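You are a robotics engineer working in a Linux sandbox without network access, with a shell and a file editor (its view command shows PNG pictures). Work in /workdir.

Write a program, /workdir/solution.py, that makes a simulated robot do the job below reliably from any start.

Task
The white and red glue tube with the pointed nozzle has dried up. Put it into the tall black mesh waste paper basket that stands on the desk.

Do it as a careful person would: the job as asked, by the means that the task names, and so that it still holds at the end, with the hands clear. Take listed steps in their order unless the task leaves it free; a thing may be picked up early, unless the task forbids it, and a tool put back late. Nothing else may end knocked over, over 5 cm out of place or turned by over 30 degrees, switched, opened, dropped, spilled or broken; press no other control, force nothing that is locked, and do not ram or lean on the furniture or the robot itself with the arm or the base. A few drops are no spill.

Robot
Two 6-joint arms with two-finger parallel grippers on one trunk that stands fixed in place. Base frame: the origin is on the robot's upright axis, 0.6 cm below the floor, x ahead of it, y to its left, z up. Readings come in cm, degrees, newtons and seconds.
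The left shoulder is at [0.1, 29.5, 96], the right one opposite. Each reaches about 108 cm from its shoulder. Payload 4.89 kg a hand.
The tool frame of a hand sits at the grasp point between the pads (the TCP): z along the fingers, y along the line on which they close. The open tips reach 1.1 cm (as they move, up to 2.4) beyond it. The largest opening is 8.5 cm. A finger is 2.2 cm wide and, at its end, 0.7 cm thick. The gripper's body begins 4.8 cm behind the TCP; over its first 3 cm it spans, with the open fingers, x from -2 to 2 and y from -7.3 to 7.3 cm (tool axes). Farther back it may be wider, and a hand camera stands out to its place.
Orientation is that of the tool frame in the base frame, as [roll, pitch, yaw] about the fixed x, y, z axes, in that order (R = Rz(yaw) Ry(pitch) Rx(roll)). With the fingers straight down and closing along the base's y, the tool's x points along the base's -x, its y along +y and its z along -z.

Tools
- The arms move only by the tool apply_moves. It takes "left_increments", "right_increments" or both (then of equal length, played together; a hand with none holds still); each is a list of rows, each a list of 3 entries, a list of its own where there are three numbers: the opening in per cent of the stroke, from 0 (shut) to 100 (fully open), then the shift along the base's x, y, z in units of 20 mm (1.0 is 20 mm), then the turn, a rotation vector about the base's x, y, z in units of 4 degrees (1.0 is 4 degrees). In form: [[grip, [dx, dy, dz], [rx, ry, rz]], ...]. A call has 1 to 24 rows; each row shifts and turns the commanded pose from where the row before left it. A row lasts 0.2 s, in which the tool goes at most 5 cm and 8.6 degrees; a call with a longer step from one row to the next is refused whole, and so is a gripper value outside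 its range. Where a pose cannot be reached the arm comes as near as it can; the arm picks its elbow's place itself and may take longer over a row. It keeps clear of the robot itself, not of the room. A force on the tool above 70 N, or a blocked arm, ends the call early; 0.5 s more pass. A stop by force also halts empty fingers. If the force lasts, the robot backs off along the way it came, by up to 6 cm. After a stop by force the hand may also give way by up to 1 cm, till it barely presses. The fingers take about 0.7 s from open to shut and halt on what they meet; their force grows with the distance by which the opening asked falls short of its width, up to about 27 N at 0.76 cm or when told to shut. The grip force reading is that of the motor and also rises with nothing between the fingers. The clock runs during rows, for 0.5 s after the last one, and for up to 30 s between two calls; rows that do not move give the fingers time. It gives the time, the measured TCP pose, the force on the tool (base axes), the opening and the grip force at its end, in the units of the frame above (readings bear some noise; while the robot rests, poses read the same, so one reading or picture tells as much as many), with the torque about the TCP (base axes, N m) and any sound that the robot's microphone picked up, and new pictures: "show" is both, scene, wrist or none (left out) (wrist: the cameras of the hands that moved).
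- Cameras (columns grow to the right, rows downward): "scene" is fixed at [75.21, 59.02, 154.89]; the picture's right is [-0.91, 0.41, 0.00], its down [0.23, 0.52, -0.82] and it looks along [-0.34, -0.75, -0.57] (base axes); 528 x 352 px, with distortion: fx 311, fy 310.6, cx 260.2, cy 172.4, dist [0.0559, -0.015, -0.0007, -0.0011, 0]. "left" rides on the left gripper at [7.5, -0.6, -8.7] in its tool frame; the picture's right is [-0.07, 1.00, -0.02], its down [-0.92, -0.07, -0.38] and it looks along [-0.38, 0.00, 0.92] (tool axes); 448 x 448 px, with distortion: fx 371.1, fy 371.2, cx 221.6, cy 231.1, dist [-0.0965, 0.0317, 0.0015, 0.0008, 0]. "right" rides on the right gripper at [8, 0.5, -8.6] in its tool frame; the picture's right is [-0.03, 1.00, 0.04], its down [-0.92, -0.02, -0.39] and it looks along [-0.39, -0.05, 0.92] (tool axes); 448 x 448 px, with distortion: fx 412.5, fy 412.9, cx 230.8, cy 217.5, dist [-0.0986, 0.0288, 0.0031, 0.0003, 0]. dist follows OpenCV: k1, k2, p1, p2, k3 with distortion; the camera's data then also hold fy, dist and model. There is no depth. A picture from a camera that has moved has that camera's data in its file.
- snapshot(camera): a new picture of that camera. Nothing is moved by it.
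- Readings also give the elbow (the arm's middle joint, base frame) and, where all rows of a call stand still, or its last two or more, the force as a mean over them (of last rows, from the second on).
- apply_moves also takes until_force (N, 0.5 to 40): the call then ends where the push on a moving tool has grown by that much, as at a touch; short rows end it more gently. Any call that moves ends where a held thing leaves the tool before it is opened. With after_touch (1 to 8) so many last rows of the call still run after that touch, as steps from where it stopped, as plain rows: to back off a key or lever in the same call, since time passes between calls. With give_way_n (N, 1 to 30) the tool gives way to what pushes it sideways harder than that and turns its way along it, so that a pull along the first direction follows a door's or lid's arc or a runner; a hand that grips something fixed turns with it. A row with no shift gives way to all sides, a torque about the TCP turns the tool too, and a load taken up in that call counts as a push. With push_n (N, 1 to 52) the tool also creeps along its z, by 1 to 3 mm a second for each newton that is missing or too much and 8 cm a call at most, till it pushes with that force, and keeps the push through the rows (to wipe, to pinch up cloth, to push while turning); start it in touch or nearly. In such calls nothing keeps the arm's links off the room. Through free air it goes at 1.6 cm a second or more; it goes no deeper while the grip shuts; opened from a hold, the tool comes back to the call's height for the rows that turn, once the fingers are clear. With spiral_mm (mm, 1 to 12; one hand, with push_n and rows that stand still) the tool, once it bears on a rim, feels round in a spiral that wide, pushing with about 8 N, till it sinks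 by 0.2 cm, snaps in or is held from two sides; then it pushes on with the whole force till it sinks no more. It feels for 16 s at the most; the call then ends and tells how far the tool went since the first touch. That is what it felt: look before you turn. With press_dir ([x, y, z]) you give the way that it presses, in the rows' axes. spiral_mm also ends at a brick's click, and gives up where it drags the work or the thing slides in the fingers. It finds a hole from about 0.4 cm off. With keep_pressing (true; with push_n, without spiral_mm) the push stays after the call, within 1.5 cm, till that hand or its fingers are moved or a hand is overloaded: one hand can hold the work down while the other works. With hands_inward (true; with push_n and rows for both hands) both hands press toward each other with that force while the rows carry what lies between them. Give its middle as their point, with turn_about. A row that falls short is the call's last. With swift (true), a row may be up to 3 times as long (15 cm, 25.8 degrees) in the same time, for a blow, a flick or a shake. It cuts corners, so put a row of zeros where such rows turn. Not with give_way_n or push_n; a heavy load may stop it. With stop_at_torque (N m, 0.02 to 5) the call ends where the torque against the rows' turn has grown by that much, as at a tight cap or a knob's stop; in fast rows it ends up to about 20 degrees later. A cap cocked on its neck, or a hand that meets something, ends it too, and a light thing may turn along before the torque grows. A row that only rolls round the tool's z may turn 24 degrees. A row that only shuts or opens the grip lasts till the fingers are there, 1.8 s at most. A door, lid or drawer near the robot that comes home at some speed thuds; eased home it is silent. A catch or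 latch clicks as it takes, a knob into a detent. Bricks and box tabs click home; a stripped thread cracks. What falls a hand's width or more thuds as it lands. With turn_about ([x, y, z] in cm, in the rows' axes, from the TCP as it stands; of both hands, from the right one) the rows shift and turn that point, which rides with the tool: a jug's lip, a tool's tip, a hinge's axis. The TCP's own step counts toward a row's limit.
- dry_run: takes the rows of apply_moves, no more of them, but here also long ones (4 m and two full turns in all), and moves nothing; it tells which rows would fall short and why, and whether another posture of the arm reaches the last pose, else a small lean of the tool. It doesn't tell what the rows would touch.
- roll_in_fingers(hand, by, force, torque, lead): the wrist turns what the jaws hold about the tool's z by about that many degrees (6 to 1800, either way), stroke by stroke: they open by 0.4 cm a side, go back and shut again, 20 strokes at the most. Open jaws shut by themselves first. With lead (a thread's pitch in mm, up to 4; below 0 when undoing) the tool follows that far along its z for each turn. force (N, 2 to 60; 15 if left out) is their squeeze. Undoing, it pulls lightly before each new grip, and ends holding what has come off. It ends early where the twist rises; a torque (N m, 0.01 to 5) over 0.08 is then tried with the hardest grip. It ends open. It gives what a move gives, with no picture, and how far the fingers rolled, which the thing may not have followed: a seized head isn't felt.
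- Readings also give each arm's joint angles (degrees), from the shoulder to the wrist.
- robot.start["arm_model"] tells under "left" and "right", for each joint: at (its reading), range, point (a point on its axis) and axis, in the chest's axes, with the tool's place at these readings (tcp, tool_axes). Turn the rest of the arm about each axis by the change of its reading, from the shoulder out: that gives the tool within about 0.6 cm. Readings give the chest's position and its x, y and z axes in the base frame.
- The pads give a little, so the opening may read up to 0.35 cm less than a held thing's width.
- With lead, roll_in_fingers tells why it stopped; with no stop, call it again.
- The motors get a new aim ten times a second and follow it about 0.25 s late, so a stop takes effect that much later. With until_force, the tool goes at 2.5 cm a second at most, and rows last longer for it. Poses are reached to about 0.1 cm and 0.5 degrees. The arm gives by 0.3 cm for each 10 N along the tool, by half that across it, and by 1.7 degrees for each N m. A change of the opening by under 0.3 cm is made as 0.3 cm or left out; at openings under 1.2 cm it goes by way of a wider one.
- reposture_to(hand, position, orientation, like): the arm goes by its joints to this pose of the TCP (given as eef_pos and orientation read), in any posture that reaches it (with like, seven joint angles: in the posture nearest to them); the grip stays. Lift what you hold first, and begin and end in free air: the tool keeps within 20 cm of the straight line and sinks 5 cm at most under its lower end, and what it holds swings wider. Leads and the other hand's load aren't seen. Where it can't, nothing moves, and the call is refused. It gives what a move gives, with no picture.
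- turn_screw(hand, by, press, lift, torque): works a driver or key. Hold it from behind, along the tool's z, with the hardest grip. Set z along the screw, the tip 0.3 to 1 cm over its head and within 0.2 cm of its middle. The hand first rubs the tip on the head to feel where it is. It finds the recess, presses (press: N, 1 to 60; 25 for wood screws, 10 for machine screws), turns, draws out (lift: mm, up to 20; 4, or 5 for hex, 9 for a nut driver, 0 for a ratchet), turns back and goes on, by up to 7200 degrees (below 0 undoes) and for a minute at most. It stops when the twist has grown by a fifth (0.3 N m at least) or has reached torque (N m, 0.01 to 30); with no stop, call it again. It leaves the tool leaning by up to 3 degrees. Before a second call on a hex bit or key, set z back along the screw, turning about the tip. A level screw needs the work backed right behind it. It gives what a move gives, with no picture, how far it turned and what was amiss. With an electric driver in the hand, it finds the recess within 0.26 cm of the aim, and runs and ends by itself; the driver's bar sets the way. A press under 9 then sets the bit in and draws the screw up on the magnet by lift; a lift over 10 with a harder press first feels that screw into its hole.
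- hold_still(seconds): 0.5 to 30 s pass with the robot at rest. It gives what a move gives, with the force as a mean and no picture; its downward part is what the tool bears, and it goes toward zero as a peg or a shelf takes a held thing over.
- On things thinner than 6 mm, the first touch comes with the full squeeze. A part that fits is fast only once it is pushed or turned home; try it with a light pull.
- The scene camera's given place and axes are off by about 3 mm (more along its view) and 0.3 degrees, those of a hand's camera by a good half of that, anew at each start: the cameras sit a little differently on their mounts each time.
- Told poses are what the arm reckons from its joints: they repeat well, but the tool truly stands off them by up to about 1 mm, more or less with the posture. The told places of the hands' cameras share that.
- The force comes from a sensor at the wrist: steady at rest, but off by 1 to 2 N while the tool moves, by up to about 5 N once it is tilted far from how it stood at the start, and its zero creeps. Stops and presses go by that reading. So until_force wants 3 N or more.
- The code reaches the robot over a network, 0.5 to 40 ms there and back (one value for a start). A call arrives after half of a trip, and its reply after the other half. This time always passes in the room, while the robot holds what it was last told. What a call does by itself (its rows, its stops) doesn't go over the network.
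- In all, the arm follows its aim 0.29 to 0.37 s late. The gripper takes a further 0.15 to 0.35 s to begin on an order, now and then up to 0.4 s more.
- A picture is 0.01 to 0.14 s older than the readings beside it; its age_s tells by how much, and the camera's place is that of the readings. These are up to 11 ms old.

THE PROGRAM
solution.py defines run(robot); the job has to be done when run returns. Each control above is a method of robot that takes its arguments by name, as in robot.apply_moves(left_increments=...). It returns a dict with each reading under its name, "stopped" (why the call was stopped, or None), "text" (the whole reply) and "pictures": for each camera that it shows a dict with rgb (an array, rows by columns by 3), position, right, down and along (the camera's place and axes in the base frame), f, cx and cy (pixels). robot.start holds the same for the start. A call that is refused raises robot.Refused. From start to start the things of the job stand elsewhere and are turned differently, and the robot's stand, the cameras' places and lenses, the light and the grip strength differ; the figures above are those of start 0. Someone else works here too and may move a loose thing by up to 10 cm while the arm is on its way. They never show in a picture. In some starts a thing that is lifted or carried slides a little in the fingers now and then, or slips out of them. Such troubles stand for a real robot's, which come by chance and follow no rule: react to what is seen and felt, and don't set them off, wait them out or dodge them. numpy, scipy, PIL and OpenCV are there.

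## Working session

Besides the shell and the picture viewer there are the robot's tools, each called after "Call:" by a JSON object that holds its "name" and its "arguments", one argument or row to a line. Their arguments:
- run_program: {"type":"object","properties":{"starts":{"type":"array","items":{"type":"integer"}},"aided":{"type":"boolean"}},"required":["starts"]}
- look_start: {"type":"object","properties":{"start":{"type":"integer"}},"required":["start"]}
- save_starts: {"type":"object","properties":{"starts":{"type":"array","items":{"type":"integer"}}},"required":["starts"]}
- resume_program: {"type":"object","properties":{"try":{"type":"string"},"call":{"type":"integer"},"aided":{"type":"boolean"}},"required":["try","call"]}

Start 0 reads:
t: 0.0
left_eef_pos: [36.6, 12.8, 126.5]
left_orientation: [-180.0, -0.1, 180.0]
left_wrist_force: [0.0, 0.0, 0.0]
left_ft_torque: [0.0, 0.0, 0.0]
left_finger_gap: 8.53
left_finger_force: 0.0
left_joint angles: [25.2, -9.4, 0.0, 80.3, 70.9, 90.0, 25.2]
left_elbow: [-0.6, 44.3, 137.91]
right_eef_pos: [36.11, -14.19, 132.69]
right_orientation: [179.9, 0.0, -180.0]
right_wrist_force: [0.0, 0.0, 0.0]
right_ft_torque: [0.0, 0.0, 0.0]
right_finger_gap: 8.53
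right_finger_force: 0.1
right_joint angles: [23.6, -7.7, 0.0, 69.1, 61.5, 89.9, 23.6]
right_elbow: [0.5, -43.59, 138.11]
chest position: [0.02, -0.0, 96.0]
chest axes: [[1.0, 0.0001, 0.0], [-0.0001, 1.0, 0.0], [0.0, 0.0, 1.0]]
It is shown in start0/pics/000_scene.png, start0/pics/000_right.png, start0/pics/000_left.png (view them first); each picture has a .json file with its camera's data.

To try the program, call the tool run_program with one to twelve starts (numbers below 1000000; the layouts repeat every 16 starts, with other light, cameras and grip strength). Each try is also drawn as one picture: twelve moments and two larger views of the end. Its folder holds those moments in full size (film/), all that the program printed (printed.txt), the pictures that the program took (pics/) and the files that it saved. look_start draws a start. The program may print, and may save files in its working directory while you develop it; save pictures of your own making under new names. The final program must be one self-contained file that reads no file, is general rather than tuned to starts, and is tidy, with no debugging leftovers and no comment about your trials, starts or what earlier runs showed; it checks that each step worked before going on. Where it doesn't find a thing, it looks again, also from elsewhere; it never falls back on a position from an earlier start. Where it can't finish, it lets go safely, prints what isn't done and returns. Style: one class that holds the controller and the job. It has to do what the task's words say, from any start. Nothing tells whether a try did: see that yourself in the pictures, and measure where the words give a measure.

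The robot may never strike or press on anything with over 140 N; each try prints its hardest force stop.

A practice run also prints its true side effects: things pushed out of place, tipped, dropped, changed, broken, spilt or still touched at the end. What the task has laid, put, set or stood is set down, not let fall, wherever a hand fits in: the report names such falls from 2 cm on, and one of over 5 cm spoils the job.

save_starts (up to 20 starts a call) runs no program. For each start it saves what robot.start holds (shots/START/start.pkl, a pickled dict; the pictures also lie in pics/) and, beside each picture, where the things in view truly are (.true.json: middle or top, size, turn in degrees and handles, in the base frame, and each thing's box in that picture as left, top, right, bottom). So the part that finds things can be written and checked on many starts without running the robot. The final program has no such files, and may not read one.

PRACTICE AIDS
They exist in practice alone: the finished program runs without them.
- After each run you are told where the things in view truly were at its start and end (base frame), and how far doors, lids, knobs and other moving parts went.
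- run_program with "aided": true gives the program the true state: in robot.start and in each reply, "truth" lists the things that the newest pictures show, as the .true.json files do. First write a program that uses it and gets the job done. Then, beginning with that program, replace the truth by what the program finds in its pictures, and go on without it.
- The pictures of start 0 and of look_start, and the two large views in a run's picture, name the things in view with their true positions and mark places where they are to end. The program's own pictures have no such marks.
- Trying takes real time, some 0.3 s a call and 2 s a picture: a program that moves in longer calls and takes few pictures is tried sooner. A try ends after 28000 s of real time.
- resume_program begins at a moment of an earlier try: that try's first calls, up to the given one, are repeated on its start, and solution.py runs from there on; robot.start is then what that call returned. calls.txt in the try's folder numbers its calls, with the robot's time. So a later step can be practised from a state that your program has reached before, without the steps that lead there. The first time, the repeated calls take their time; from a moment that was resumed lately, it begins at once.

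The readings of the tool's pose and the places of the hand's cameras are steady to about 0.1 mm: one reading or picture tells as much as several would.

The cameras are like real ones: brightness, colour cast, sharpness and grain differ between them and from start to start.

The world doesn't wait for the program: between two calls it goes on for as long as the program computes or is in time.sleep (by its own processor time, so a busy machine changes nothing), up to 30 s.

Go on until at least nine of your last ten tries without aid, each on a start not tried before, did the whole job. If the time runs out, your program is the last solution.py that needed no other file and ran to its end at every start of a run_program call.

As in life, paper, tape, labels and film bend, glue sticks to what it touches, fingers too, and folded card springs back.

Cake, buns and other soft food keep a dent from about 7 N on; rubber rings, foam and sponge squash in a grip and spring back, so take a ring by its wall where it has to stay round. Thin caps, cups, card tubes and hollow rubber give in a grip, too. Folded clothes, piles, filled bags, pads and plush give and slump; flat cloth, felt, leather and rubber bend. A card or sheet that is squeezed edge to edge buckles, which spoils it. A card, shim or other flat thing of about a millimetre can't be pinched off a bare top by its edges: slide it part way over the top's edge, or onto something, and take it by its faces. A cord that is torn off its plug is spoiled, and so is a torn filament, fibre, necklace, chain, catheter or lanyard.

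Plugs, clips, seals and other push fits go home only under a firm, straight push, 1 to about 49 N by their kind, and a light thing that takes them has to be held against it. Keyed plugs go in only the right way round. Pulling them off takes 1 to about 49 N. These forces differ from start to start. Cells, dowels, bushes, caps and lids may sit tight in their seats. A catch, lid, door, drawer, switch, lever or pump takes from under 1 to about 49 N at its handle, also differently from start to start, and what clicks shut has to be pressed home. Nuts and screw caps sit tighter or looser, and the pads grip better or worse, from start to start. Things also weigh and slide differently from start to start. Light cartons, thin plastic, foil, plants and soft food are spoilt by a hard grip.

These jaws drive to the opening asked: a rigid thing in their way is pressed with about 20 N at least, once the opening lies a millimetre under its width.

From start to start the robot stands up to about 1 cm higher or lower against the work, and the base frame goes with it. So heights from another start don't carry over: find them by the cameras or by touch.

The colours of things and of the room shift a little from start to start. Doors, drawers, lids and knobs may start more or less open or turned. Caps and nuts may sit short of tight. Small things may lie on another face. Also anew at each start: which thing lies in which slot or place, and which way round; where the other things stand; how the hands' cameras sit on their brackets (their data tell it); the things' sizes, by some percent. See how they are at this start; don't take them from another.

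```bash
cd /workdir; ls -laR . | head -50; cat start0/pics/*.json; nproc; python3 -c "import cv2, scipy, numpy; print(cv2.__version__, scipy.__version__, numpy.__version__)"; pip list 2>/dev/null
```

```text
.:
total 16
drwxr-xr-x  4 agent agent 4096 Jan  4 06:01 .
drwxr-xr-x 22 root  root  4096 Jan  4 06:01 ..
drwxr-xr-x  2 agent agent 4096 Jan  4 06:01 pics
drwxr-xr-x  3 agent agent 4096 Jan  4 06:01 start0

./pics:
total 8
drwxr-xr-x 2 agent agent 4096 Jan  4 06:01 .
drwxr-xr-x 4 agent agent 4096 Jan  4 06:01 ..

./start0:
total 12
drwxr-xr-x 3 agent agent 4096 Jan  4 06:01 .
drwxr-xr-x 4 agent agent 4096 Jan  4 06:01 ..
drwxr-xr-x 2 agent agent 4096 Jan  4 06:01 pics

./start0/pics:
total 872
drwxr-xr-x 2 agent agent   4096 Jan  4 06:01 .
drwxr-xr-x 3 agent agent   4096 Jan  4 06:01 ..
-rw-r--r-- 1 agent agent    275 Jan  1  1970 000_left.json
-rw-r--r-- 1 agent agent 274895 Jan  1  1970 000_left.png
-rw-r--r-- 1 agent agent    277 Jan  1  1970 000_right.json
-rw-r--r-- 1 agent agent 301873 Jan  1  1970 000_right.png
-rw-r--r-- 1 agent agent    275 Jan  1  1970 000_scene.json
-rw-r--r-- 1 agent agent 287162 Jan  1  1970 000_scene.png
{"position": [29.04, 12.22, 135.04], "right": [0.0688, 0.9973, 0.0226], "down": [0.9212, -0.0721, 0.3823], "along": [0.3829, -0.0056, -0.9238], "f": 371.1, "cx": 221.6, "cy": 231.1, "fy": 371.2, "dist": [-0.0965, 0.0317, 0.0015, 0.0008, 0], "model": "radial", "age_s": 0.037}{"position": [28.26, -13.68, 141.28], "right": [0.0331, 0.9987, -0.0372], "down": [0.9221, -0.0162, 0.3866], "along": [0.3855, -0.0471, -0.9215], "f": 412.5, "cx": 230.8, "cy": 217.5, "fy": 412.9, "dist": [-0.0986, 0.0288, 0.0031, 0.0003, 0], "model": "radial", "age_s": 0.034}{"position": [75.21, 59.02, 154.89], "right": [-0.9108, 0.4128, 0.0], "down": [0.2335, 0.5152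, -0.8247], "along": [-0.3404, -0.7511, -0.5656], "f": 311.0, "cx": 260.2, "cy": 172.4, "fy": 310.6, "dist": [0.0559, -0.015, -0.0007, -0.0011, 0], "model": "radial", "age_s": 0.018}2
4.12.0 1.16.1 2.3.5
```

View /workdir/start0/pics/000_scene.png

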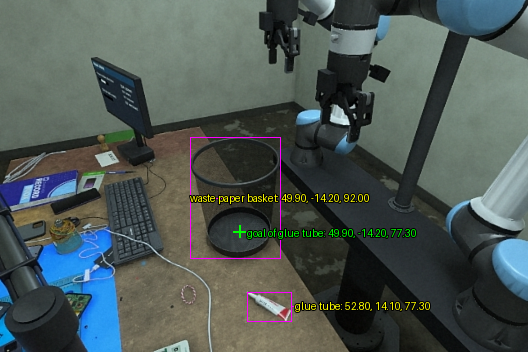

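View /workdir/start0/pics/000_right.png

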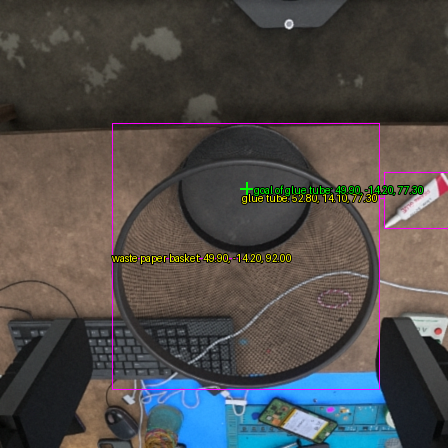

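View /workdir/start0/pics/000_left.png

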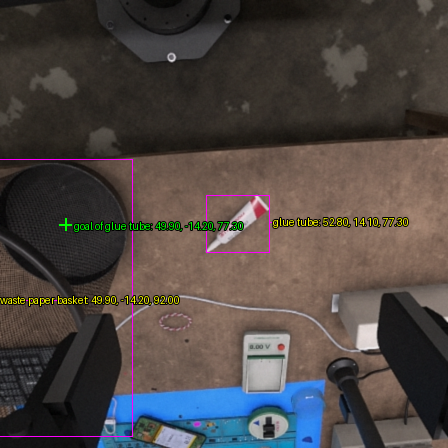

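Call:
{"name": "save_starts", "arguments": {
  "starts": [0,1,2,3,4,5,6,7,8,9,10,11,12,13,14,15]
}}

```text
shots/0: start.pkl, pics/000_scene.true.json, pics/000_right.true.json, pics/000_left.true.json
shots/1: start.pkl, pics/000_scene.true.json, pics/000_right.true.json, pics/000_left.true.json
shots/2: start.pkl, pics/000_scene.true.json, pics/000_right.true.json, pics/000_left.true.json
shots/3: start.pkl, pics/000_scene.true.json, pics/000_right.true.json, pics/000_left.true.json
shots/4: start.pkl, pics/000_scene.true.json, pics/000_right.true.json, pics/000_left.true.json
shots/5: start.pkl, pics/000_scene.true.json, pics/000_right.true.json, pics/000_left.true.json
shots/6: start.pkl, pics/000_scene.true.json, pics/000_right.true.json, pics/000_left.true.json
shots/7: start.pkl, pics/000_scene.true.json, pics/000_right.true.json, pics/000_left.true.json
shots/8: start.pkl, pics/000_scene.true.json, pics/000_right.true.json, pics/000_left.true.json
shots/9: start.pkl, pics/000_scene.true.json, pics/000_right.true.json, pics/000_left.true.json
shots/10: start.pkl, pics/000_scene.true.json, pics/000_right.true.json, pics/000_left.true.json
shots/11: start.pkl, pics/000_scene.true.json, pics/000_right.true.json, pics/000_left.true.json
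shots/12: start.pkl, pics/000_scene.true.json, pics/000_right.true.json, pics/000_left.true.json
shots/13: start.pkl, pics/000_scene.true.json, pics/000_right.true.json, pics/000_left.true.json
shots/14: start.pkl, pics/000_scene.true.json, pics/000_right.true.json, pics/000_left.true.json
shots/15: start.pkl, pics/000_scene.true.json, pics/000_right.true.json, pics/000_left.true.json
```

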